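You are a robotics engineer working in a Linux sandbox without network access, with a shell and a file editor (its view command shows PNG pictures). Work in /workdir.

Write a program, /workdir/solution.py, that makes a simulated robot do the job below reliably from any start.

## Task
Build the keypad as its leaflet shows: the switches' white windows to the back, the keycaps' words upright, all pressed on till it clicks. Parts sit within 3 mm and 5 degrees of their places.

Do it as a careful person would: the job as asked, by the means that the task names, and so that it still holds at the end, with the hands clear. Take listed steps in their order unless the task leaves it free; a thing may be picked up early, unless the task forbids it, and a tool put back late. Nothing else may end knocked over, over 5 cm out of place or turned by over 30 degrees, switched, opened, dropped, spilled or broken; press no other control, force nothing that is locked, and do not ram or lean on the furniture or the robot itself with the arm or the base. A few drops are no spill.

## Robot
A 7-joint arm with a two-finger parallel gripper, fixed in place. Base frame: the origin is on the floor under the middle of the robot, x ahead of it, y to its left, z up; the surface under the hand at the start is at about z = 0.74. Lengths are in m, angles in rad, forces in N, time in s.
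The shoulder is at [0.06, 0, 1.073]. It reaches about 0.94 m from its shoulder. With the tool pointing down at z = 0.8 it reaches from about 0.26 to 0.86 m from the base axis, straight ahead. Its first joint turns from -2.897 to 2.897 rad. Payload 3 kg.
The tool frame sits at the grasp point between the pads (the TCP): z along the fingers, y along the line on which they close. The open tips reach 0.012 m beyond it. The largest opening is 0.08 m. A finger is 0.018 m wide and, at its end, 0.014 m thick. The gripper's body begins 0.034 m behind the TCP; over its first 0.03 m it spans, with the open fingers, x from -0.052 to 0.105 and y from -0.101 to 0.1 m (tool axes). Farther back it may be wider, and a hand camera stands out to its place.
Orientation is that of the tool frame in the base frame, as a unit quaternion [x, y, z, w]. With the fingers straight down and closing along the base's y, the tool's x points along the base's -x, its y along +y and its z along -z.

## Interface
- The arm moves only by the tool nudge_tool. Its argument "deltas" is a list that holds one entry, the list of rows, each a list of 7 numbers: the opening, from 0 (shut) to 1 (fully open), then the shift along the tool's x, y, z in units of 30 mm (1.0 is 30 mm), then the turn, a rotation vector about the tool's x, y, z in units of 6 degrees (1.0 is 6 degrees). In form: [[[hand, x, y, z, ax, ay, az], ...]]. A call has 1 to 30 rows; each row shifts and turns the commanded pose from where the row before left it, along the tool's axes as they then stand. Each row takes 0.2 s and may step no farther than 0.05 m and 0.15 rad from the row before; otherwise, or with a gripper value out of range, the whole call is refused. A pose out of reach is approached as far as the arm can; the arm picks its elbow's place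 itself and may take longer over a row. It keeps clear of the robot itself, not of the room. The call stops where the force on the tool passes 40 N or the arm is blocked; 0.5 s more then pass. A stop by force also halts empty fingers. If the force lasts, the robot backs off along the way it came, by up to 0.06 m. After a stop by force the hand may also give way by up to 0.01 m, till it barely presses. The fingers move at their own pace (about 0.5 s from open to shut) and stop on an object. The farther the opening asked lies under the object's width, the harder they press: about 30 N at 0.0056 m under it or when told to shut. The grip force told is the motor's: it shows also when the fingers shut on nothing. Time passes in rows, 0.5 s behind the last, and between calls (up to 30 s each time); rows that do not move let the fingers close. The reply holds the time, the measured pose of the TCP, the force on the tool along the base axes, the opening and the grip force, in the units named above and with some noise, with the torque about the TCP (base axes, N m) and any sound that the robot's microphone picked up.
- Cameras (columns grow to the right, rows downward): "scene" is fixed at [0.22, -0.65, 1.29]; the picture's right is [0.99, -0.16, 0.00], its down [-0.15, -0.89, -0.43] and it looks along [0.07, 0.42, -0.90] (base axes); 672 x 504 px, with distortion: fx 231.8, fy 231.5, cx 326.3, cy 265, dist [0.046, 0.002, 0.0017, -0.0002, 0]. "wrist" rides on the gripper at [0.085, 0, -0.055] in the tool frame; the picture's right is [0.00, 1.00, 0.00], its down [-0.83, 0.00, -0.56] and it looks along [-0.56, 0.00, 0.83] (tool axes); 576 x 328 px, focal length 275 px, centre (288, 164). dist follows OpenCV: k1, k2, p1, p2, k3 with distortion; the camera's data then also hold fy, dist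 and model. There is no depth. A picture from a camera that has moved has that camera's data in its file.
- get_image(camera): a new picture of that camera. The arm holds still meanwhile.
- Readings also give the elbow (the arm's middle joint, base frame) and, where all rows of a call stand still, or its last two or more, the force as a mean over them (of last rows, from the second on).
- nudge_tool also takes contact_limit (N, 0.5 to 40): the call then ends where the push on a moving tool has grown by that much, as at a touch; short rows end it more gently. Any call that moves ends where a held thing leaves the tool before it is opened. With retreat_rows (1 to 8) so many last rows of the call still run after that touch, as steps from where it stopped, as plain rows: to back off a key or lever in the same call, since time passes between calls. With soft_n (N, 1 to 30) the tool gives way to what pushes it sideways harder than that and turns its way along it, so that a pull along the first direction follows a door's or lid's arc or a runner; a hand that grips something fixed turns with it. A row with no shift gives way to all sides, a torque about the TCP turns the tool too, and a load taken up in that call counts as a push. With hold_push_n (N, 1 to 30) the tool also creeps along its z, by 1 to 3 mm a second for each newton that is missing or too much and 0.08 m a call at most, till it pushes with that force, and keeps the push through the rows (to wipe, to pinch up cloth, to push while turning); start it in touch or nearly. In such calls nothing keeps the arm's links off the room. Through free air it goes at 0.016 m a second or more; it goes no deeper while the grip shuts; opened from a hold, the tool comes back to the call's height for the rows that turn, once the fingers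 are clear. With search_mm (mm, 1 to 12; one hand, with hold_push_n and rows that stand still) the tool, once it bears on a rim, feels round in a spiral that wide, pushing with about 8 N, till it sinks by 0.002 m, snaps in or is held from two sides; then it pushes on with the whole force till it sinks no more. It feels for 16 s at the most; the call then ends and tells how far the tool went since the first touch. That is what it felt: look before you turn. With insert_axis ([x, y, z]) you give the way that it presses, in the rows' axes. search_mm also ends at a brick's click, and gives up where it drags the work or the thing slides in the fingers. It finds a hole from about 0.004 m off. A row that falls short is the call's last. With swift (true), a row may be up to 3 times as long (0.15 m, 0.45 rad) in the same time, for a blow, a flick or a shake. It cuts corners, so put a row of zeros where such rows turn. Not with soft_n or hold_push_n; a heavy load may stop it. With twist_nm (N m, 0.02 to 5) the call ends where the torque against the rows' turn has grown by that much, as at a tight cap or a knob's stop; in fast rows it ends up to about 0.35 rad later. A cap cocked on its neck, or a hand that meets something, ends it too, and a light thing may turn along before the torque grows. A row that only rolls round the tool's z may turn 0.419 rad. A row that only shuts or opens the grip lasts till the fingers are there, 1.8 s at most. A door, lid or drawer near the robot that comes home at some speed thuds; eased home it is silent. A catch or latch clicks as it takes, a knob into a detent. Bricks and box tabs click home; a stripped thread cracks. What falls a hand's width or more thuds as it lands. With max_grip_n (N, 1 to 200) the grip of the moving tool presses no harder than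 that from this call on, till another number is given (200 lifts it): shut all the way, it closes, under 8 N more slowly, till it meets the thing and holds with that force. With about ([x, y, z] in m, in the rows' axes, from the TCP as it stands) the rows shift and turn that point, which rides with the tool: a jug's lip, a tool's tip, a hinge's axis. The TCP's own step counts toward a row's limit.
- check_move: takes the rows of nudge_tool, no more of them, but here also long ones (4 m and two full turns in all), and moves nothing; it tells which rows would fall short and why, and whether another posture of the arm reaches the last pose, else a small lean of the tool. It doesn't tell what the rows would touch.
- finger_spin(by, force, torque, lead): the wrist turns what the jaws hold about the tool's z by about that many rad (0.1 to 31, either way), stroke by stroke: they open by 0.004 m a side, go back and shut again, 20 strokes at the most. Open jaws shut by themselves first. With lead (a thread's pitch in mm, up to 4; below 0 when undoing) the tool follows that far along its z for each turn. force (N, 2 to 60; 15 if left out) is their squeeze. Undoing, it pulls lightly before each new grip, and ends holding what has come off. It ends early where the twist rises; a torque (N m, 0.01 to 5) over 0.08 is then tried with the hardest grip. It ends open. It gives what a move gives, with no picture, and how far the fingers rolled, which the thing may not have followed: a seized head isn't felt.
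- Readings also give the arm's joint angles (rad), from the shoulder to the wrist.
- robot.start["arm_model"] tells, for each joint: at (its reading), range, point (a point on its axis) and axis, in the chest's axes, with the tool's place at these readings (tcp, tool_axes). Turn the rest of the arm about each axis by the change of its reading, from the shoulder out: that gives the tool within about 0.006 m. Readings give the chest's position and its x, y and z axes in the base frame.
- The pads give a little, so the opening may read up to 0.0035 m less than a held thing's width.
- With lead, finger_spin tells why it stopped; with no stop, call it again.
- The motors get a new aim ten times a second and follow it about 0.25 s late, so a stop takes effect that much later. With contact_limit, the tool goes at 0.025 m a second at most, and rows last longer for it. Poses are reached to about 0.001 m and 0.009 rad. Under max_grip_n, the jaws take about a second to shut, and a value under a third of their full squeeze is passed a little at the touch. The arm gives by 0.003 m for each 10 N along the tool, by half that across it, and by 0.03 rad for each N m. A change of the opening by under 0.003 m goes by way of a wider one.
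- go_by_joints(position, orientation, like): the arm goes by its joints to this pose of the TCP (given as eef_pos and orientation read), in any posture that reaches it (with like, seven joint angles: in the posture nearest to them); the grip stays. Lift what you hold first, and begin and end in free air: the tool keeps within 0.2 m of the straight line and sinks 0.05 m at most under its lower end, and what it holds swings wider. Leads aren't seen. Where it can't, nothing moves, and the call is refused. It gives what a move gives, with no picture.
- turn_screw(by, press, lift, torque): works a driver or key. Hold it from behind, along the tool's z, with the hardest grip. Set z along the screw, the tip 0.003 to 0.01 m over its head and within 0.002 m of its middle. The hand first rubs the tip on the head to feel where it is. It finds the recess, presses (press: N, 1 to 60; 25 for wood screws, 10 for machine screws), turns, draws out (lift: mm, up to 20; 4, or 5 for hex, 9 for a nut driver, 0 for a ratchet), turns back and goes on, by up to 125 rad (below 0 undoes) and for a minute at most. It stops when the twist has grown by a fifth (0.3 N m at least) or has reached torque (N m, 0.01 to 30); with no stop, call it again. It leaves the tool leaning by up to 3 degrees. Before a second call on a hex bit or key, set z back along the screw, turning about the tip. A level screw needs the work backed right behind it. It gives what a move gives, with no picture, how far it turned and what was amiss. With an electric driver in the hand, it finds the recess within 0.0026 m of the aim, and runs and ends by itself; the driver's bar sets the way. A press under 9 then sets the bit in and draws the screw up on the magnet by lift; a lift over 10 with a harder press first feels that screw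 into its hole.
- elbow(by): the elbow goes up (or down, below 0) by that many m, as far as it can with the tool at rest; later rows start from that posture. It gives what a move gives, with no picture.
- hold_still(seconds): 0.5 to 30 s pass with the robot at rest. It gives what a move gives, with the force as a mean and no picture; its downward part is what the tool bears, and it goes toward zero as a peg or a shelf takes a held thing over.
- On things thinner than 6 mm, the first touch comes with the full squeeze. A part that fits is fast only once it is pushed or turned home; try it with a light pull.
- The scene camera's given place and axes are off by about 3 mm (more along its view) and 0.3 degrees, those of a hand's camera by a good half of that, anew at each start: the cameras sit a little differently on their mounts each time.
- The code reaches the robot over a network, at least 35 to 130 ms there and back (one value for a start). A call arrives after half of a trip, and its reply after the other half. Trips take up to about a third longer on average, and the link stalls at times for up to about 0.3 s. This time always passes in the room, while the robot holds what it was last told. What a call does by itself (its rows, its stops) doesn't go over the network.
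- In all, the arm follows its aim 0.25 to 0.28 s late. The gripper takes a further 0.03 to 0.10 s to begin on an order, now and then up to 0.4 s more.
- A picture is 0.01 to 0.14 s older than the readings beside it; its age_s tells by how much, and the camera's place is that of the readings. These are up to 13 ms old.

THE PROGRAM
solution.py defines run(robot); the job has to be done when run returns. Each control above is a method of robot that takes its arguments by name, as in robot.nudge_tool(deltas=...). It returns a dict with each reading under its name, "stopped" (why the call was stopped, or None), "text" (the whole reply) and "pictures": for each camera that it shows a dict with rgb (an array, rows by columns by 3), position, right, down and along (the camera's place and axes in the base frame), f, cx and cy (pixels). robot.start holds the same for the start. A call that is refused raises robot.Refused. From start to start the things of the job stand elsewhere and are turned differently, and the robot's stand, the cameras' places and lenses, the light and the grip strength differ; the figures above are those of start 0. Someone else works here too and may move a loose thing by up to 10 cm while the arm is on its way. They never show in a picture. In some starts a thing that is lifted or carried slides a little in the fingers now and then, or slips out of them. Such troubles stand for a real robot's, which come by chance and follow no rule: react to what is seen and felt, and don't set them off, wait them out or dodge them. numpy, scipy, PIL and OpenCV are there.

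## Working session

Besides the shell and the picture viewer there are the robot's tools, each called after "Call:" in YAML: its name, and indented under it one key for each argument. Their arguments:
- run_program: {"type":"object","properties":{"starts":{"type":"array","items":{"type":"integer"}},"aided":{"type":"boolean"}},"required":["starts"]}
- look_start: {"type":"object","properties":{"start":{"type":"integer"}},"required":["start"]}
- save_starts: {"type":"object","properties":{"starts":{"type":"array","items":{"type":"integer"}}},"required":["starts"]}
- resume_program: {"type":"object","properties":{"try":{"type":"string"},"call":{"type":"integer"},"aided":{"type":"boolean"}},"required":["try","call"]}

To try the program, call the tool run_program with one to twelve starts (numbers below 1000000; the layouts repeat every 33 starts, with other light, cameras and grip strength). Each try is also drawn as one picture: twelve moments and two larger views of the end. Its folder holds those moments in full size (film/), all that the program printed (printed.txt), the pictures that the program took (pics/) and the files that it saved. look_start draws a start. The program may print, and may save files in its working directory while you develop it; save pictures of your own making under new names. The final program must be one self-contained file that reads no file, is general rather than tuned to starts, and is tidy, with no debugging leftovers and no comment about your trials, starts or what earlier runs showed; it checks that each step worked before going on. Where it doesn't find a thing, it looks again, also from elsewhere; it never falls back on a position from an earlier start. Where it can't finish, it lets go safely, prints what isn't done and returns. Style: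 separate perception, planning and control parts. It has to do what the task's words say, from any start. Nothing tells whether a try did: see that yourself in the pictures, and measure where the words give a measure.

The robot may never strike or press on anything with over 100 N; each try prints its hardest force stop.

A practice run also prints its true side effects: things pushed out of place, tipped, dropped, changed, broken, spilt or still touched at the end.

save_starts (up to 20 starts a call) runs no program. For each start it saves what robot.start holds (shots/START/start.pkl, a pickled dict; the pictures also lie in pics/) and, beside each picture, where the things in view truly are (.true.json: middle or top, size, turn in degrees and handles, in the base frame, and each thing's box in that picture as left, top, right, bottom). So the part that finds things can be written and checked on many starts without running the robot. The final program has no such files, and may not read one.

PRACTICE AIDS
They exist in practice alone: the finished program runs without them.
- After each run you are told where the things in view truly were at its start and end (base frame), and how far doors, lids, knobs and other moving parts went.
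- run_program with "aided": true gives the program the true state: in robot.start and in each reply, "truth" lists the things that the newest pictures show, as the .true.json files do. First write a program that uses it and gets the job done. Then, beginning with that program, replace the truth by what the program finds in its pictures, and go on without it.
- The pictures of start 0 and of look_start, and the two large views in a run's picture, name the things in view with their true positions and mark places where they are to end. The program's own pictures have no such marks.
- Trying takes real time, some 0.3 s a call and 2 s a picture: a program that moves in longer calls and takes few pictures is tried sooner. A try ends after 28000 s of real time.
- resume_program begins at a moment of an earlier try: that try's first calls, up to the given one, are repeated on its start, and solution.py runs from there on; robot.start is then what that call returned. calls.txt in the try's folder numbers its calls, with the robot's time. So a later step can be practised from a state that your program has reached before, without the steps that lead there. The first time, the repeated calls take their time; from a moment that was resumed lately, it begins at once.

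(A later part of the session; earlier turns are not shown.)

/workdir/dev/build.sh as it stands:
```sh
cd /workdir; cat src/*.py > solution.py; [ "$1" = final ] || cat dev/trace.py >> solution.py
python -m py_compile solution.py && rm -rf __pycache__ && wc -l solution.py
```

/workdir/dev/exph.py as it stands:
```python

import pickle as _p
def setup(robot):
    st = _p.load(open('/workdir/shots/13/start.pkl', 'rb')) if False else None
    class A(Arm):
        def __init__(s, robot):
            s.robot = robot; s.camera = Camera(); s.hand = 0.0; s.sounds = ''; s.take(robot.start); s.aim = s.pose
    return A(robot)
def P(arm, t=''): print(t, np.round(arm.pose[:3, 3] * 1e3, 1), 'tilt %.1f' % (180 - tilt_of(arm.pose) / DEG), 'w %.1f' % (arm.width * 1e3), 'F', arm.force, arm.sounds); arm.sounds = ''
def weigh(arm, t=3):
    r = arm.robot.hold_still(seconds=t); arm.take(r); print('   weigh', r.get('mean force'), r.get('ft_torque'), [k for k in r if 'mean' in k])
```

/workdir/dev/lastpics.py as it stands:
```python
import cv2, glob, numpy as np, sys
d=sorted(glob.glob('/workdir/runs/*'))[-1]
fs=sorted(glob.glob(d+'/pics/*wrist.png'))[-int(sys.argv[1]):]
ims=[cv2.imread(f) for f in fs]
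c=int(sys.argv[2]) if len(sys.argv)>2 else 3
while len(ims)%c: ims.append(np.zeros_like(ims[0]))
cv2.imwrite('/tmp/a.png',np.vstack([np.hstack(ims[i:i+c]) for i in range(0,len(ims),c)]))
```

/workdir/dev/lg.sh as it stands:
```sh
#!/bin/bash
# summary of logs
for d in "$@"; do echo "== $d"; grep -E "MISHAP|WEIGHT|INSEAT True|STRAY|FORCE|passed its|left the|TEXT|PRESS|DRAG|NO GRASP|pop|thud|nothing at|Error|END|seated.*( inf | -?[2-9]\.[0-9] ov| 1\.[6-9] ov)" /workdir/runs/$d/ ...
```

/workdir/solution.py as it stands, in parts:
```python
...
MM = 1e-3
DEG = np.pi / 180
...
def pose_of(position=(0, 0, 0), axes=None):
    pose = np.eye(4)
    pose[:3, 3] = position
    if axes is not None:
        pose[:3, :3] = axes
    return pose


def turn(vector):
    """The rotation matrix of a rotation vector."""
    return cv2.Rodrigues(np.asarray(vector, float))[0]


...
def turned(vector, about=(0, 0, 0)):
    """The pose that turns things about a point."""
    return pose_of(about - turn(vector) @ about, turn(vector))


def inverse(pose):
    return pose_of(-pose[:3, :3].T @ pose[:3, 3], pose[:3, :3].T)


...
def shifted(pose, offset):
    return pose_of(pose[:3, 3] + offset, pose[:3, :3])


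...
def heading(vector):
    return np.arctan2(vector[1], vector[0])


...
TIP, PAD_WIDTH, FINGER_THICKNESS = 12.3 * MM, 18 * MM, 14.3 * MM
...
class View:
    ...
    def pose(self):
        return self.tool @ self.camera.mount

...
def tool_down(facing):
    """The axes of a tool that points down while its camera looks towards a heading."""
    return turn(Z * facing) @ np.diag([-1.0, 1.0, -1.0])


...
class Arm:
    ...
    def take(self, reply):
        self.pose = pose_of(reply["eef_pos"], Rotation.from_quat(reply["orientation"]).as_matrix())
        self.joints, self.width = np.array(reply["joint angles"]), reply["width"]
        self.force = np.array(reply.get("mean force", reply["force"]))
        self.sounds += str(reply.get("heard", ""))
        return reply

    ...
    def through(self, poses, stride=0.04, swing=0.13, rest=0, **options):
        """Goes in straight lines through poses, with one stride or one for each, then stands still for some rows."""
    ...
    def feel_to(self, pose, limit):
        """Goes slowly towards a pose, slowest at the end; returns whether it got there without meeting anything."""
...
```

```bash
cd /workdir && tail -3 runs/047_start79/calls.txt; cat > dev/exp1.py <<'EOF'
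def run(robot):
    arm = setup(robot); P(arm)
    top = arm.aim
    low = shifted(top, -0.025 * Z)
    s = np.sign(top[:3, 0] @ (turn(Z * 116 * DEG) @ X))
    board = low @ pose_of((0, 0, TIP - 0.0032), tool_down(0 if s * tool_down(0)[0, 0] > 0 else np.pi)) @ pose_of((-0.036, 0, 0))
    print(board[:3, 3], heading(board[:3, 0]) / DEG)
    for name, v, at in ORDER:
        moves = [board @ turned(np.array(v) * DEG * k, np.array(at) * MM) @ inverse(board) @ low for k in np.linspace(0, 1, 6)]
        arm.through(moves, 0.004, 0.03, rest=3); P(arm, name); robot.get_image(camera='wrist')
        arm.through([shifted(moves[-1], 0.015 * Z), top], 0.006, 0.05, rest=2)
        arm.take(robot.hold_still(seconds=10)); print('  w %.2f' % -arm.force[2]); robot.get_image(camera='wrist')
        if -arm.force[2] < 0.52: break
ORDER = [('roll+', (10, 0, 0), (0, -15, 0)), ('roll-', (-10, 0, 0), (0, 15, 0)), ('V', (0, -20, 0), (-75, 0, 0))]
EOF
cat src/*.py dev/exph.py dev/exp1.py > solution.py
```

```text
73 563.4 s hold_still
74 583.9 s hold_still
75 583.9 s get_image
```

Call:
resume_program:
  try: "047_start79"
  call: 58

```text
start 79: the program ran to its end; ended at 391 s after 15 calls; force stops 0; side effects: kp board is still touched; picture: runs/049_start79/film.png
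truly, at the start (base frame, m): keypad board middle [0.753, -0.159, 0.768], turned 116.0 degrees; switch plate middle [0.759, -0.204, 0.754], turned -90.0 degrees; key switch middle [0.681, -0.359, 0.755], turned 96.0 degrees; red keycap middle [0.747, -0.391, 0.745], turned 117.0 degrees; key switch middle [0.502, -0.096, 0.749], turned 105.0 degrees; green keycap middle [0.618, -0.399, 0.751], turned -33.0 degrees; key switch middle [0.442, -0.113, 0.749], turned 160.0 degrees; yellow keycap middle [0.45, -0.26, 0.745], turned -162.0 degrees; key switch middle [0.671, -0.083, 0.748], turned 33.0 degrees; blue keycap middle [0.528, -0.444, 0.75], turned -154.0 degrees; key switch middle [0.715, -0.031, 0.755], turned -93.0 degrees; white keycap middle [0.478, -0.159, 0.745], turned 89.0 degrees; key switch middle [0.647, 0.101, 0.749], turned 57.0 degrees; purple keycap middle [0.352, -0.367, 0.745], turned -172.0 degrees; key switch middle [0.6, 0.152, 0.749], turned 14.0 degrees; orange keycap middle [0.401, -0.227, 0.745], turned 110.0 degrees
truly, at the end (base frame, m): keypad board middle [0.754, -0.159, 0.797], turned 116.0 degrees; switch plate middle [0.754, -0.201, 0.784], turned -95.0 degrees; key switch middle [0.681, -0.359, 0.755], turned 96.0 degrees; red keycap middle [0.747, -0.391, 0.745], turned 117.0 degrees; key switch middle [0.502, -0.096, 0.749], turned 105.0 degrees; green keycap middle [0.618, -0.399, 0.751], turned -33.0 degrees; key switch middle [0.442, -0.113, 0.749], turned 160.0 degrees; yellow keycap middle [0.45, -0.26, 0.745], turned -162.0 degrees; key switch middle [0.671, -0.083, 0.748], turned 33.0 degrees; blue keycap middle [0.528, -0.444, 0.75], turned -154.0 degrees; key switch middle [0.715, -0.031, 0.755], turned -93.0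 degrees; white keycap middle [0.478, -0.159, 0.745], turned 89.0 degrees; purple keycap middle [0.352, -0.367, 0.745], turned -172.0 degrees; orange keycap middle [0.401, -0.227, 0.745], turned 110.0 degrees; knurled knob middle [0.482, -0.362, 0.748], turned -89.0 degrees; knurled knob middle [0.573, -0.392, 0.754], turned 136.0 degrees
 [ 738.5 -127.3  796. ] tilt 3.3 w 56.9 F [ 0.02 -0.02 -0.74] 
[ 0.75366614 -0.1594933   0.7603986 ] 115.78511172159534
roll+ [ 740.6 -126.5  774.4] tilt 12.8 w 56.9 F [0.   0.43 0.6 ] 
  w 0.76
roll- [ 736.6 -129.   774.1] tilt 8.1 w 56.9 F [ 0.09 -0.3   0.33] 
  w 0.82
V [ 744.8 -137.3  808.2] tilt 22.5 w 56.9 F [-0.1   0.   -0.65] 
  w 0.69
```

```bash
cd /workdir && ls runs | tail -5 && wc -l solution.py && python dev/lastpics.py 6
```

```text
045_start78
046_start78
047_start79
048_start79
049_start79
1904 solution.py
```

View /tmp/a.png

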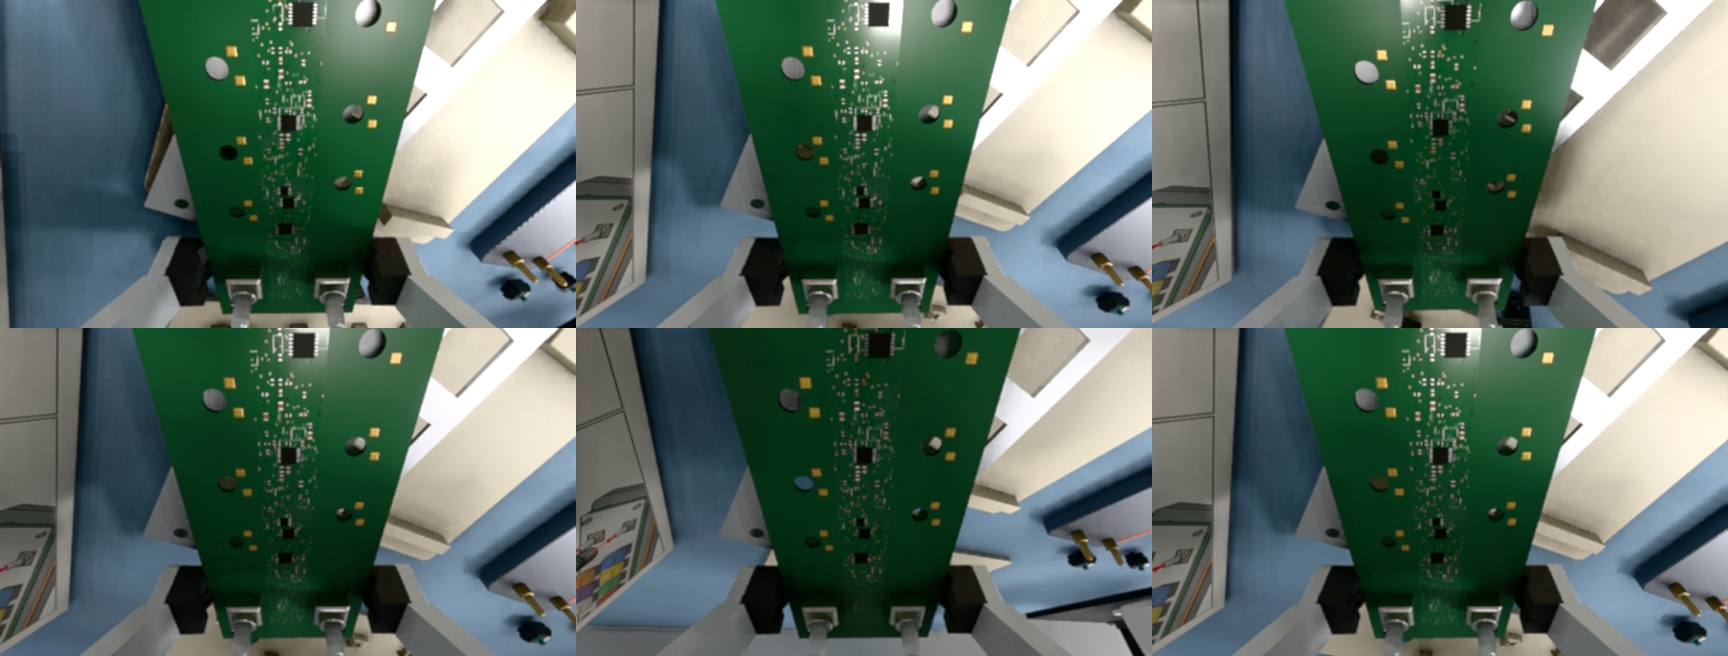

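```bash
cd /workdir && cat > dev/exp1.py <<'EOF'
def run(robot):
    arm = setup(robot); P(arm)
    D = turn(Z * 74.5 * DEG) @ turn(X * np.pi)
    spot = pose_of((0.395, 0.010, 0.785), D)
    arm.through([shifted(arm.aim, 0.05 * Z), shifted(spot, 0.07 * Z), spot], 0.02, rest=2); P(arm)
    pivot = np.array([0.111, 0, TIP - 0.0016])
    for k in range(14):
        arm.feel_to(shifted(spot, -0.029 * Z), 2); z = arm.pose[2, 3]
        levers = [arm.aim @ turned(Y * -a * DEG, pivot) for a in np.linspace(0, 32, 9)]
        arm.through(levers, swing=0.04, rest=2); f = arm.force
        if k % 3 == 0: robot.get_image(camera='wrist')
        arm.through([shifted(p, 6 * MM * Z) for p in levers[::-1]] + [spot], swing=0.04, rest=2)
        w = arm.weigh(); print(k, 'z %.1f' % (z * 1e3), f, 'w %.2f' % w, 'width %.1f' % (arm.width * 1e3))
        if w < 0.52: break
    robot.get_image(camera='wrist')
EOF
cat src/*.py dev/exph.py dev/exp1.py > solution.py
```

```text
(no output)
```

Call:
resume_program:
  try: "039_start79"
  call: 42

```text
start 79: the program ran to its end; ended at 437 s after 77 calls; force stops 0; side effects: kp board is still touched; picture: runs/050_start79/film.png
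truly, at the start (base frame, m): keypad board middle [0.753, -0.159, 0.768], turned 116.0 degrees; switch plate middle [0.759, -0.204, 0.754], turned -90.0 degrees; key switch middle [0.681, -0.359, 0.755], turned 96.0 degrees; red keycap middle [0.747, -0.391, 0.745], turned 117.0 degrees; key switch middle [0.502, -0.096, 0.749], turned 105.0 degrees; green keycap middle [0.618, -0.399, 0.751], turned -33.0 degrees; key switch middle [0.442, -0.113, 0.749], turned 160.0 degrees; yellow keycap middle [0.45, -0.26, 0.745], turned -162.0 degrees; key switch middle [0.671, -0.083, 0.748], turned 33.0 degrees; blue keycap middle [0.528, -0.444, 0.75], turned -154.0 degrees; key switch middle [0.715, -0.031, 0.755], turned -93.0 degrees; white keycap middle [0.478, -0.159, 0.745], turned 89.0 degrees; key switch middle [0.647, 0.101, 0.749], turned 57.0 degrees; purple keycap middle [0.352, -0.367, 0.745], turned -172.0 degrees; key switch middle [0.6, 0.152, 0.749], turned 14.0 degrees; orange keycap middle [0.401, -0.227, 0.745], turned 110.0 degrees
truly, at the end (base frame, m): keypad board middle [0.403, 0.044, 0.789], turned -105.0 degrees; switch plate middle [0.431, 0.078, 0.78], turned 43.0 degrees; key switch middle [0.681, -0.359, 0.755], turned 96.0 degrees; red keycap middle [0.747, -0.391, 0.745], turned 117.0 degrees; key switch middle [0.502, -0.096, 0.749], turned 105.0 degrees; green keycap middle [0.618, -0.399, 0.751], turned -33.0 degrees; key switch middle [0.442, -0.113, 0.749], turned 160.0 degrees; yellow keycap middle [0.45, -0.26, 0.745], turned -162.0 degrees; key switch middle [0.671, -0.083, 0.748], turned 33.0 degrees; blue keycap middle [0.528, -0.444, 0.75], turned -154.0 degrees; white keycap middle [0.478, -0.159, 0.745], turned 89.0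 degrees; purple keycap middle [0.352, -0.367, 0.745], turned -172.0 degrees; orange keycap middle [0.401, -0.227, 0.745], turned 110.0 degrees; knurled knob middle [0.482, -0.362, 0.748], turned -89.0 degrees; knurled knob middle [0.573, -0.392, 0.754], turned 136.0 degrees; switch rack middle [0.654, -0.005, 0.746], turned -90.0 degrees
 [ 738.5 -127.3  796. ] tilt 3.3 w 56.9 F [ 0.02 -0.02 -0.75] 
 [395.1   9.4 786.4] tilt 0.5 w 56.9 F [-0.03  0.01 -1.25] 
0 z 760.1 [-0.18 -0.19 -0.74] w 0.67 width 56.9
1 z 758.7 [ 0.   -0.31 -0.33] w 0.70 width 56.9
2 z 758.3 [ 0.11 -0.2  -0.57] w 0.72 width 56.9
3 z 759.3 [-0.13 -0.06 -0.36] w 0.72 width 56.9
4 z 758.5 [-0.03 -0.27 -0.52] w 0.75 width 56.9
5 z 758.5 [-0.05 -0.25 -0.36] w 0.78 width 56.9
6 z 758.5 [-0.14 -0.19 -0.63] w 0.75 width 56.9
7 z 758.6 [-0.03  0.16 -0.92] w 0.66 width 56.9
8 z 758.6 [-0.32  0.34 -0.69] w 0.74 width 56.9
9 z 758.7 [ 0.12 -0.56 -0.2 ] w 0.69 width 56.9
10 z 758.5 [-0.12 -0.38 -0.61] w 0.72 width 56.9
11 z 758.5 [-0.09  0.17 -0.76] w 0.78 width 56.9
12 z 758.5 [ 0.43 -0.19 -0.43] w 0.67 width 56.9
13 z 758.5 [-0.11  0.41 -0.67] w 0.78 width 56.9
```

```bash
cd /workdir && sh dev/build.sh; W=170 dev/lg.sh 039_start77 | head -40; grep -n -A28 "STEP back knob" runs/039_start77/log.txt | cut -c1-200 | head -60
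```

```text
1963 solution.py
== 039_start77
[  43   93s p17]   WEIGHT 0.41
[ 465  843s p103]   nothing at [ 489.64 -316.4   756.  ]
[ 470  859s p105]   nothing at [ 717.51 -361.09  756.  ]
[ 476  878s p108] MISHAP the white keycap is no longer as it was seen [0.6601, -0.4873, 0.7884] w 0.0248
[ 497  918s p117]   nothing at [ 556.91 -245.77  746.  ]
[ 497  918s p117]   STRAY lead [-8. -2. -6.] not found
[ 503  940s p120]   nothing at [ 489.64 -316.4   756.  ]
[ 507  955s p122]   nothing at [ 717.5  -363.09  756.  ]
[ 814 1600s p185] MISHAP the keypad is no longer where it was [0.6232, -0.3002, 0.8339] w 0.0188
[ 839 1652s p194]   nothing at [ 564.09 -256.6   746.  ]
[ 839 1652s p194]   STRAY lead [ 3.2  5.9 -6. ] not found
[ 841 1656s p195]   nothing at [ 557.61 -192.79  749.  ]
[ 841 1656s p195]   STRAY lead [-60.6  -0.7  -3. ] not found
[ 859 1708s p201] MISHAP the keypad is no longer where it was [0.623, -0.2988, 0.8353] w 0.0187
[ 883 1758s p210]   nothing at [ 563.89 -258.9   746.  ]
[ 883 1758s p210]   STRAY lead [ 5.4  5.9 -6. ] not found
[ 885 1762s p211]   nothing at [ 627.69 -257.83  752.  ]
[ 885 1762s p211]   STRAY lead [ 4.3 69.7 -0. ] not found
[ 904 1815s p217] MISHAP the keypad is no longer where it was [0.6211, -0.2997, 0.8336] w 0.019
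[ 928 1865s p226]   nothing at [ 584.6  -274.25  746.  ]
[ 928 1865s p226]   STRAY lead [20.8  26.8  -6.01] not found
[ 930 1869s p227]   nothing at [ 561.52 -266.5   770.  ]
[ 930 1869s p227]   STRAY lead [13.1   3.7  17.99] not found
[ 950 1918s p233] MISHAP the keypad is no longer where it was [0.6235, -0.2978, 0.8351] w 0.0185
[ 975 1970s p242]   nothing at [ 559.57 -264.04  779.  ]
[ 975 1970s p242]   STRAY lead [10.9   1.5  26.99] not found
[ 977 1975s p243]   nothing at [ 583.76 -273.96  746.  ]
[ 977 1975s p243]   STRAY lead [20.8  25.7  -6.01] not found
[ 991 2004s p247] MISHAP the keypad is no longer where it was [0.6228, -0.2978, 0.8338] w 0.0189
[1015 2054s p256]   nothing at [ 561.59 -265.29  767.  ]
[1015 2054s p256]   STRAY lead [12.    3.7  14.99] not found
[1017 2058s p257]   nothing at [ 559.56 -184.99  746.  ]
[1017 2058s p257]   STRAY lead [-68.3    1.5   -6.01] not found
[1037 2114s p263] MISHAP the keypad is no longer where it was [0.622, -0.3001, 0.8347] w 0.0186
[1062 2163s p272]   nothing at [ 561.62 -265.37  767.  ]
[1062 2163s p272]   STRAY lead [12.    3.7  14.99] not found
[1064 2167s p273]   nothing at [ 557.3  -191.67  752.  ]
[1064 2167s p273]   STRAY lead [-61.7   -0.7   -0.01] not found
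[1085 2222s p279] MISHAP the keypad is no longer where it was [0.6234, -0.2999, 0.8332] w 0.0193
361:[ 799 1569s p181] STEP back knob real 1512
362-[ 803 1580s p183]   seen knob [182, 183] [ 718.3 -363.   748.8] yaw -7.3 tilt 0.0 edge 0.46 ov 0.83  belief 1.06
363-[ 803 1580s p183]   grasp MOUNTS hold 0 r 0.752 twist 22 lean 0 pitch 0 askew 0 open 7.0 tip [0. 3.]
364-[ 805 1588s p184]   fit pick [184] score 0.58 moved [-0.4  -0.27 -0.15  1.02  1.59  0.04]
365-[ 805 1588s p184]   share 0.68
366-[ 805 1588s p184]   fit pick [182, 183, 184] score 0.46 moved [ 0.03  0.01 -0.47 -0.    0.    0.29]
367-[ 812 1598s p184]   picked w 18.8 off [ 0.11  0.   -0.16]
368-[ 814 1600s p185]   fit follow_keypad [185] score 0.33 moved [-0.36  0.48  0.    0.   -0.   -0.03]
369-[ 814 1600s p185] MISHAP the keypad is no longer where it was [0.6232, -0.3002, 0.8339] w 0.0188 q [-0.541, 0.595, 0.054, 1.871, -0.042, 0.677, -0.464]
370-[ 817 1609s p185]    stopped stopped in row 9: the force on the tool changed by as much as was asked; the commanded pose now lies on the ro [0.3952, -0.39, 0.7632] [-0.3, 0.7, 0.0]
371-[ 818 1610s p185]    stopped stopped in row 4: the force on the tool changed by as much as was asked; the commanded pose now lies on the ro [0.3961, -0.3896, 0.7633] [-0.3, 0.3, 0.3]
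372-[ 818 1610s p185]   let go [ 396.1 -389.6  763.3] yaw 89.6 tilt 179.7 F [-0.3  0.3  0.3]
373-[ 837 1640s p193]   fit follow_keypad [192, 193] score 0.43 moved [ 0.12  0.4   0.    0.    0.   -0.04]
374-[ 837 1640s p193] survey [186, 187, 188, 189, 190, 191] keypad [ 558.2 -253.4  752. ] yaw -90.1 tilt 0.0 leaflet [  0. 270.   0.] yaw 0.0 tilt 0.0
375:[ 837 1640s p193] STEP back knob real 1565
376-[ 837 1640s p193]   fit fit_at_seat [192, 193] score 0.18 moved [-0.81 -0.48  0.37 -2.42 -4.23  0.03]
377-[ 837 1640s p193]   INSEAT False
378-[ 839 1652s p194]   seen knob [192, 193, 194] [ 557.6 -258.8  758. ] yaw -155.8 tilt 46.6 edge 0.18 ov 0.35  belief -1.11
379-[ 839 1652s p194]   nothing at [ 564.09 -256.6   746.  ]
380-[ 839 1652s p194]   STRAY lead [ 3.2  5.9 -6. ] not found
381-[ 841 1656s p195]   seen knob [192, 193, 195] [ 559.9 -192.8  766.8] yaw -167.2 tilt 59.4 edge 0.13 ov 0.37  belief -1.39
382-[ 841 1656s p195]   nothing at [ 557.61 -192.79  749.  ]
383-[ 841 1656s p195]   STRAY lead [-60.6  -0.7  -3. ] not found
384-[ 845 1666s p197]   seen knob [196, 197] [ 396.2 -389.2  748.5] yaw -26.9 tilt 0.0 edge 0.40 ov 0.73  belief 0.73
385-[ 847 1675s p198]   seen knob [196, 197, 198] [ 396.3 -389.2  747.8] yaw 5.1 tilt 0.0 edge 0.40 ov 0.72  belief 0.77
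386-[ 850 1687s p199]   seen knob [196, 197, 198, 199] [ 396.3 -389.4  747.2] yaw -23.7 tilt 0.0 edge 0.40 ov 0.73  belief 0.77
387-[ 850 1687s p199]   grasp MOUNTS hold 0 r 0.514 twist 26 lean 0 pitch 0 askew 0 open 7.0 tip [0. 3.]
388-[ 852 1697s p200]   fit pick [200] score 0.41 moved [ 0.49  0.03  0.46  0.86 -3.52  0.05]
389-[ 852 1697s p200]   share 0.63
390-[ 852 1697s p200]   fit pick [196, 197, 198, 199, 200] score 0.37 moved [0.03 0.06 0.1  0.   0.   0.78]
391-[ 857 1705s p200]   picked w 18.7 off [-0.48  0.    0.48]
392-[ 859 1708s p201]   fit follow_keypad [201] score 0.36 moved [ 0.15 -0.08  0.   -0.   -0.   -0.06]
393-[ 859 1708s p201] MISHAP the keypad is no longer where it was [0.623, -0.2988, 0.8353] w 0.0187 q [-0.478, 0.59, -0.01, 1.876, 0.009, 0.674, -0.489]
394-[ 862 1717s p201]    stopped stopped in row 10: the force on the tool changed by as much as was asked; the commanded pose now lies on the r [0.3938, -0.3895, 0.7634] [-0.4, 0.7, 0.3]
395-[ 863 1718s p201]    stopped stopped in row 3: the force on the tool changed by as much as was asked; the commanded pose now lies on the ro [0.3941, -0.3896, 0.7633] [-0.3, -0.4, 0.1]
396-[ 863 1718s p201]   let go [ 394.1 -389.6  763.3] yaw 89.5 tilt 179.9 F [-0.3 -0.4  0.1]
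397-[ 881 1746s p209]   fit follow_keypad [208, 209] score 0.44 moved [ 0.11 -0.21  0.    0.    0.    0.08]
398-[ 881 1746s p209] survey [202, 203, 204, 205, 206, 207] keypad [ 558.  -253.5  752. ] yaw -90.0 tilt 0.0 leaflet [  0. 270.   0.] yaw 0.0 tilt 0.0
399:[ 881 1746s p209] STEP back knob real 1635
400-[ 881 1746s p209]   fit fit_at_seat [208, 209] score 0.18 moved [-0.61  0.12  1.13 -6.63 -4.22  0.3 ]
401-[ 881 1746s p209]   INSEAT False
402-[ 883 1758s p210]   seen knob [208, 209, 210] [ 554.9 -261.6  764.6] yaw 174.7 tilt 96.0 edge 0.17 ov 0.29  belief -1.16
403-[ 883 1758s p210]   nothing at [ 563.89 -258.9   746.  ]
404-[ 883 1758s p210]   STRAY lead [ 5.4  5.9 -6. ] not found
405-[ 885 1762s p211]   nothing at [ 627.69 -257.83  752.  ]
406-[ 885 1762s p211]   STRAY lead [ 4.3 69.7 -0. ] not found
407-[ 889 1770s p213]   seen knob [212, 213] [ 393.3 -389.8  749. ] yaw -3.6 tilt 0.0 edge 0.37 ov 0.74  belief 0.58
408-[ 891 1778s p214]   seen knob [212, 213, 214] [ 393.5 -390.   747.4] yaw 72.8 tilt 0.0 edge 0.38 ov 0.74  belief 0.65
409-[ 894 1790s p215]   seen knob [212, 213, 214, 215] [ 393.7 -390.   747.6] yaw -120.0 tilt 0.0 edge 0.41 ov 0.74  belief 0.79
410-[ 894 1790s p215]   grasp MOUNTS hold 0 r 0.513 twist -71 lean 0 pitch 0 askew 0 open 7.0 tip [0. 3.]
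411-[ 897 1803s p216]   fit pick [216] score 0.50 moved [ 0.79  0.02 -0.51 -1.52 -1.04 -0.05]
412-[ 897 1803s p216]   share 0.63
413-[ 897 1803s p216]   fit pick [212, 213, 214, 215, 216] score 0.42 moved [ 0.06 -0.01 -0.13 -0.   -0.    0.04]
414-[ 902 1810s p216]   picked w 19.0 off [-0.4   0.   -0.41]
415-[ 904 1815s p217]   fit follow_keypad [217] score 0.37 moved [-0.27  0.03  0.    0.   -0.    0.42]
416-[ 904 1815s p217] MISHAP the keypad is no longer where it was [0.6211, -0.2997, 0.8336] w 0.019 q [-0.421, 0.592, -0.072, 1.88, 0.061, 0.672, -0.531]
417-[ 907 1824s p217]    stopped stopped in row 10: the force on the tool changed by as much as was asked; the commanded pose now lies on the r [0.3956, -0.3886, 0.7626] [0.1, 0.0, 0.2]
418-[ 908 1826s p217]    stopped stopped in row 4: the force on the tool changed by as much as was asked; the commanded pose now lies on the ro [0.3952, -0.3888, 0.7625] [-0.1, -0.4, -0.6]
419-[ 908 1826s p217]   let go [ 395.2 -388.8  762.5] yaw 89.5 tilt 179.6 F [-0.1 -0.4 -0.6]
420-[ 926 1855s p225]   fit follow_keypad [224, 225] score 0.42 moved [-0.11 -0.13  0.   -0.    0.   -0.11]
```

```bash
cd /workdir && cat src/55_scout.py src/31_find.py
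```

```text
@dataclass
class Sighting:
    kind: Kind
    fit: Fit
    views: list


class Scout:
    """Takes the camera round to find the keypad and the parts."""

    SURVEY = [(0.17, -0.26, 15), (-0.04, -0.26, 15), (-0.24, -0.24, 15), (-0.24, -0.02, 0), (-0.04, -0.02, 0), (0.17, -0.02, 0)]
    AROUND_KEYPAD = [(90, 10, 0.17, 25), (0, 34, 0.15, 0), (90, 40, 0.13, 0), (180, 34, 0.15, 0), (180, 10, 0.17, 25)]
    AT_KEYPAD = [(90, 38, 0.125, 0), (90, 8, 0.15, 20), (90, 22, 0.135, 0)]

    def __init__(self, arm):
        self.arm, self.kinematics = arm, arm.kinematics
        self.place = None
        self.overview, self.close_ups, self.leads = [], [], {}
        self.latest = self.tidy = None        # the keypad's pose and views of it: the newest, and those of the last finished step
        self.other_ways = itertools.cycle([(0.1, -0.08, 60), (-0.12, 0.05, 120), (0, 0.05, 90)])

    def look_from(self, pose):
        self.arm.straighten(self.place.airspace())
        self.arm.open_to(FULL_OPENING)
        self.arm.travel(self.place.airspace(), pose)
        return self.arm.picture()

    def look_at(self, target, facing, slant, height, pitch=0.0):
        """A view of a target from as near to a facing (against the keypad's x) as the arm manages; all angles in degrees."""
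        facings = heading(self.place.keypad[:3, 0]) + (facing + np.array([0, 15, -15, 30, -30, 50, -50, 75, -75])) * DEG
        poses = np.array([viewpoint(target, facing, slant * DEG, height, pitch * DEG) for facing in facings])
        good = self.kinematics.solve(poses)[1] & (self.place.airspace().gaps(poses, hand_points(FULL_OPENING)) > 0)
        return [self.look_from(poses[good.argmax()])] if good.any() else []

    def seek_keypad(self, shape):
        """Sweeps the bench from high above till the keypad shows."""
        bearing, best = self.kinematics.polar(self.arm.pose)[0], Fit(np.eye(4))
        for distance, height in ((0.42, 1.02), (0.34, 1.02), (0.52, 1.06)):
            for trial in sorted(np.arange(-60, 61, 30) * DEG, key=lambda trial: abs(trial - 0.6 * bearing)):
                self.arm.through(self.kinematics.sweep(self.arm.pose, self.kinematics.from_polar(trial, distance, height, 0, 0, 0)), rest=3)
                fit = find_base(self.arm.picture(), shape)
                if fit.score > best.score and np.hypot(*fit.pose[:2, 3]) < 0.85:
                    best = fit
                if best.score > 0.62:
                    return best.pose
            if best.score > 0.5:
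                return best.pose
        raise Mishap("the keypad's base is not to be seen")

    def look_over(self, right=0.0, back=0.0, facing=90):
        """Takes a new overview of the bench."""
        self.overview = [view for x, y, pitch in self.SURVEY
                         for view in self.look_at(apply(self.place.frame, (x + right, y + back, 0)), facing, 0, 0.29, pitch)]
        self.leads = {}

    def look_at_keypad(self, specs):
        return [view for spec in specs for view in self.look_at(self.place.keypad[:3, 3], *spec)]

    def get_bearings(self):
        """Finds the base, calibrates the camera on it and surveys the bench."""
        camera = self.arm.camera
        camera.mount = GIVEN_MOUNT
        self.place = Workplace(self.seek_keypad(BASE))
        views = self.look_at_keypad(self.AROUND_KEYPAD)
        fit = refind(BASE, self.place.keypad, views, np.repeat([2 * MM, 3e-3], 3)) if views else Fit(None)
        if fit.score < 0.55:
            raise Mishap("the base does not show where it was seen")
        place = self.place = Workplace(fit.pose)
        self.look_over()
        camera.note_colours(self.overview[:3], self.overview[-3:])
        place.note_floor(self.overview, place.bounds, 0)
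        place.note_tall(find_leaflet(self.overview[3:], place.frame))
        self.take_stock()
        self.tidy = self.latest

    def take_stock(self):
        """Checks where the keypad is, and marks what is known in the newest views."""
        place = self.place
        views = self.look_at_keypad(self.AT_KEYPAD[:2])
        if not self.follow_keypad(views, place.done):
            self.regain_keypad(views)
            views = self.look_at_keypad(self.AT_KEYPAD[:2])
        for view in self.overview:
            view.ignored = view.covered(place.fixtures)
        self.latest, self.close_ups = (place.keypad, views), []
        if self.tidy:
            for view, earlier in zip(views, self.tidy[1]):
                view.ignored = ~changes(view, place.keypad, earlier, self.tidy[0])
                self.close_ups.append(view)

    def survey(self, *way):
        self.look_over(*way)
        self.take_stock()
        self.place.note_floor(self.overview, self.place.bounds, 0)

    def note_progress(self):
        self.place.done += 1
        if not STEPS[self.place.done - 1].kind.small:
            with suppress(Mishap):
                self.survey()
        self.tidy, self.close_ups = self.latest, []

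    def follow_keypad(self, views, count, least_change=0.0, hiding=()):
        """Brings the pose of the keypad, so many steps on, up to date; returns whether the views show it."""
        place = self.place
        if not views:
            return False
        fit = fit_shape(keypad_shape(count), place.keypad, views, (6, 4, 3, 2, 1.5), ON_LEVEL, hiding=hiding)
        if fit.score > 0.4 and np.linalg.norm(step_between(place.keypad, fit.pose)[[0, 1, 5]] * (1, 1, 0.07)) > least_change:
            place.keypad = fit.pose
        return fit.score > 0.4

    def regain_keypad(self, views):
        """Finds the keypad again if it has been moved; if it is only covered, its pose stays."""
        place, shape = self.place, keypad_shape(self.place.done)
        rough = [fit for fit in (find_base(view, shape) for view in views + self.overview)
                 if fit.score > 0.3 and np.linalg.norm(fit.pose[:3, 3] - place.keypad[:3, 3]) < 0.2]
        for pose in [fit.pose for fit in sorted(rough, key=lambda fit: -fit.score)[:3]] + [place.keypad]:
            views = self.look_at(pose[:3, 3], *self.AT_KEYPAD[2])
            fit = refind(shape, pose, views) if views else Fit(pose)
            if fit.score > 0.48:
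                place.keypad = fit.pose
                return

    def inspect(self, steps, count):
        """Looks at the keypad, so many steps on, from more sides if in doubt; returns how far some steps' parts are from home."""
        views, rises = [], np.full(len(steps), np.inf)
        for specs in (self.AT_KEYPAD[:2], self.AT_KEYPAD[2:]):
            views += self.look_at_keypad(specs)
            if self.follow_keypad(views, count):
                rises = np.array([rise_of(step, self.place.keypad, count, views) for step in steps])
                if (rises < SEAT_PLAY).all():
                    break
        self.latest = self.place.keypad, views
        return rises

    def shows_in_seat(self, step):
        """Whether the last survey showed the next step's part standing in its seat, turned the right way."""
        fit = self.close_ups and fit_at_seat(step, self.place.keypad, self.place.done + 1, self.close_ups)
        return bool(fit) and conviction(step.kind, fit, self.close_ups) > 0.6

    def leads_for(self, kind):
        """The places, likeliest first, at which the last survey showed something like a part of this kind."""
        if kind not in self.leads:
            grid = level_grid(self.place.frame, (-0.56, 0.4), (-0.34, 0.4), kind.radius / 5)
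            found = spots(kind, self.overview, grid, np.array([6, 11, 16]) * MM)
            aside = lambda spot: ramp(apply(inverse(self.place.frame), spot)[0], 0.27, 0.31)
            ranked = sorted(((strength - 0.2 * aside(spot), spot) for strength, spot in found), key=lambda pair: -pair[0])
            self.leads[kind] = [spot for strength, spot in ranked[:sum(step.kind is kind for step in STEPS) + 3] if strength > 0.1]
        return self.leads[kind]

    def examine(self, kind, lead, close_ups=()):
        """Looks closely at a place from several sides, adding to close-ups of the keypad; a sighting if such a part lies there."""
        place, views, reach = self.place, list(close_ups), (3.5 if kind.small else 2.6) * kind.radius
        for last in (False, False, False, True)[bool(views):]:
            pose = plan_view(self.kinematics, place.airspace(), lead, kind.small, [heading(-view.tool[:3, 0]) for view in views])
            if pose is None:
                return None
            view = self.look_from(pose)
            view.ignored = view.covered(place.fixtures) & ~view.covered([(kind.envelope, pose_of(lead))] if close_ups else [])
            views.append(view)
            grid = level_grid(pose_of((*lead[:2], BENCH)), (-reach, reach), (-reach, reach), kind.radius / 10)
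            rises = lead[2] - BENCH + (np.arange(-12, 13, 2) * MM if len(views) > 1 else np.zeros(1))
            near = [(strength - 0.1 * np.hypot(*(spot - lead)[:2]) / kind.radius, spot)
                    for strength, spot in spots(kind, views, grid, np.maximum(rises, 4 * MM))]
            if not near:
                return None
            lead = max(near, key=lambda pair: pair[0])[1]
            if len(views) > 1:
                fit = locate(kind, views, lead, place.fixtures[:1])
                belief = -1 if place.is_fitted(fit.pose) else conviction(kind, fit, views)
                if belief > 1 or belief > 0.6 and last:
                    place.note_floor(views, fit.pose[:3, 3], kind.radius + 0.06, [(kind.shape, fit.pose)])
                    return Sighting(kind, fit, views)
                if belief < 0:
                    return None
        return None

    def find_stray(self, kind):
        """A sighting of a part that has come to lie on or by the keypad since the last step was done."""
        views, self.close_ups = self.close_ups, []
        grid = level_grid(pose_of((*self.place.keypad[:2, 3], BENCH), self.place.keypad[:3, :3]), (-0.12, 0.12), (-0.07, 0.07), kind.radius / 10)
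        sightings = (self.examine(kind, lead, views) for _, lead in spots(kind, views, grid, np.arange(6, 58, 3) * MM)[:2])
        return next(filter(None, sightings), None)

    def find(self, kind):
        """Follows the leads, and surveys the bench from elsewhere when they run out."""
        for again in range(3):
            if again:
                self.survey(*next(self.other_ways))
            sighting, leads = self.find_stray(kind), self.leads_for(kind)
            while leads and not sighting:
                sighting = self.examine(kind, leads.pop(0))
            if sighting:
                return sighting
        raise Mishap(f"no {kind.name} is to be seen")

    def expect(self, kind, place):
        self.leads_for(kind).insert(0, place)


def onto_level(view, pixels, height):
    """Where the pixels' rays meet a level plane."""
    eye, rays = view.pose[:3, 3], view.rays(pixels)
    return eye + rays * (height - eye[2]) / np.minimum(rays[:, 2:], -0.02)


def refind(shape, pose, views, mount_freedom=FIXED):
    """The best fit of a level shape whose place is known only roughly."""
    camera, mount, trials = views[0].camera, views[0].camera.mount, []
    for x, y in itertools.product(np.array([0, 4, -4]) * MM, repeat=2):
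        camera.mount = mount
        fit = fit_shape(shape, pose @ pose_of((x, y, 0)), views, (8, 6, 4, 3, 2, 1.5, 1.5), ON_LEVEL, mount_freedom)
        trials.append((fit, camera.mount))
    fit, camera.mount = max(trials, key=lambda trial: trial[0].score)
    return fit


def changes(view, keypad, earlier, earlier_keypad):
    """The pixels of a view of the keypad that differ from an earlier one from about the same side."""
    pixels = np.indices(view.size).T
    places = apply(earlier_keypad @ inverse(keypad), onto_level(view, pixels.reshape(-1, 2), keypad[2, 3] + 15 * MM))
    now, before = (np.log(cv2.GaussianBlur(image, (0, 0), 1) + 20)
                   for image in (view.rgb, earlier.sample(earlier.project(places).reshape(pixels.shape))))
    before += np.median(now - before, (0, 1))
    change = np.maximum(now - cv2.dilate(before, disc(5)), cv2.erode(before, disc(5)) - now).max(2)
    changed = cv2.morphologyEx(np.uint8((change > 0.14) & view.clear), cv2.MORPH_OPEN, disc(3))
    return cv2.erode(cv2.dilate(changed, disc(25)), disc(15)) > 0


def find_base(view, shape):
    """The best fit of the keypad's shape among the orange stripes in a view."""
    red, green, blue = view.rgb.transpose(2, 0, 1)
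    warmth = (red - blue) / (red + green + blue + 30)
    best = Fit(np.eye(4))
    for level in (0.12, 0.2, 0.3):
        labels, _ = ndimage.label(warmth > level, np.ones((3, 3)))
        for rows, columns in ndimage.value_indices(labels, ignore_value=0).values():
            if len(rows) < 40:
                continue
            spots = onto_level(view, np.c_[columns, rows], BENCH + BASE_HEIGHT)
            spread, axes = np.linalg.eigh(np.cov(spots[:, :2].T))
            if not 0.03 < np.sqrt(spread[1]) < 0.05 or spread[0] > 0.005 ** 2:
                continue
            for side in (1, -1):
                pose = pose_of(spots.mean(0), turn(Z * heading(side * axes[:, 1]))) @ pose_of((0, 33 * MM, 0))
                best = max(best, fit_shape(shape, pose, [view], (6, 4, 3, 2), ON_LEVEL), key=lambda fit: fit.score)
    return best
```

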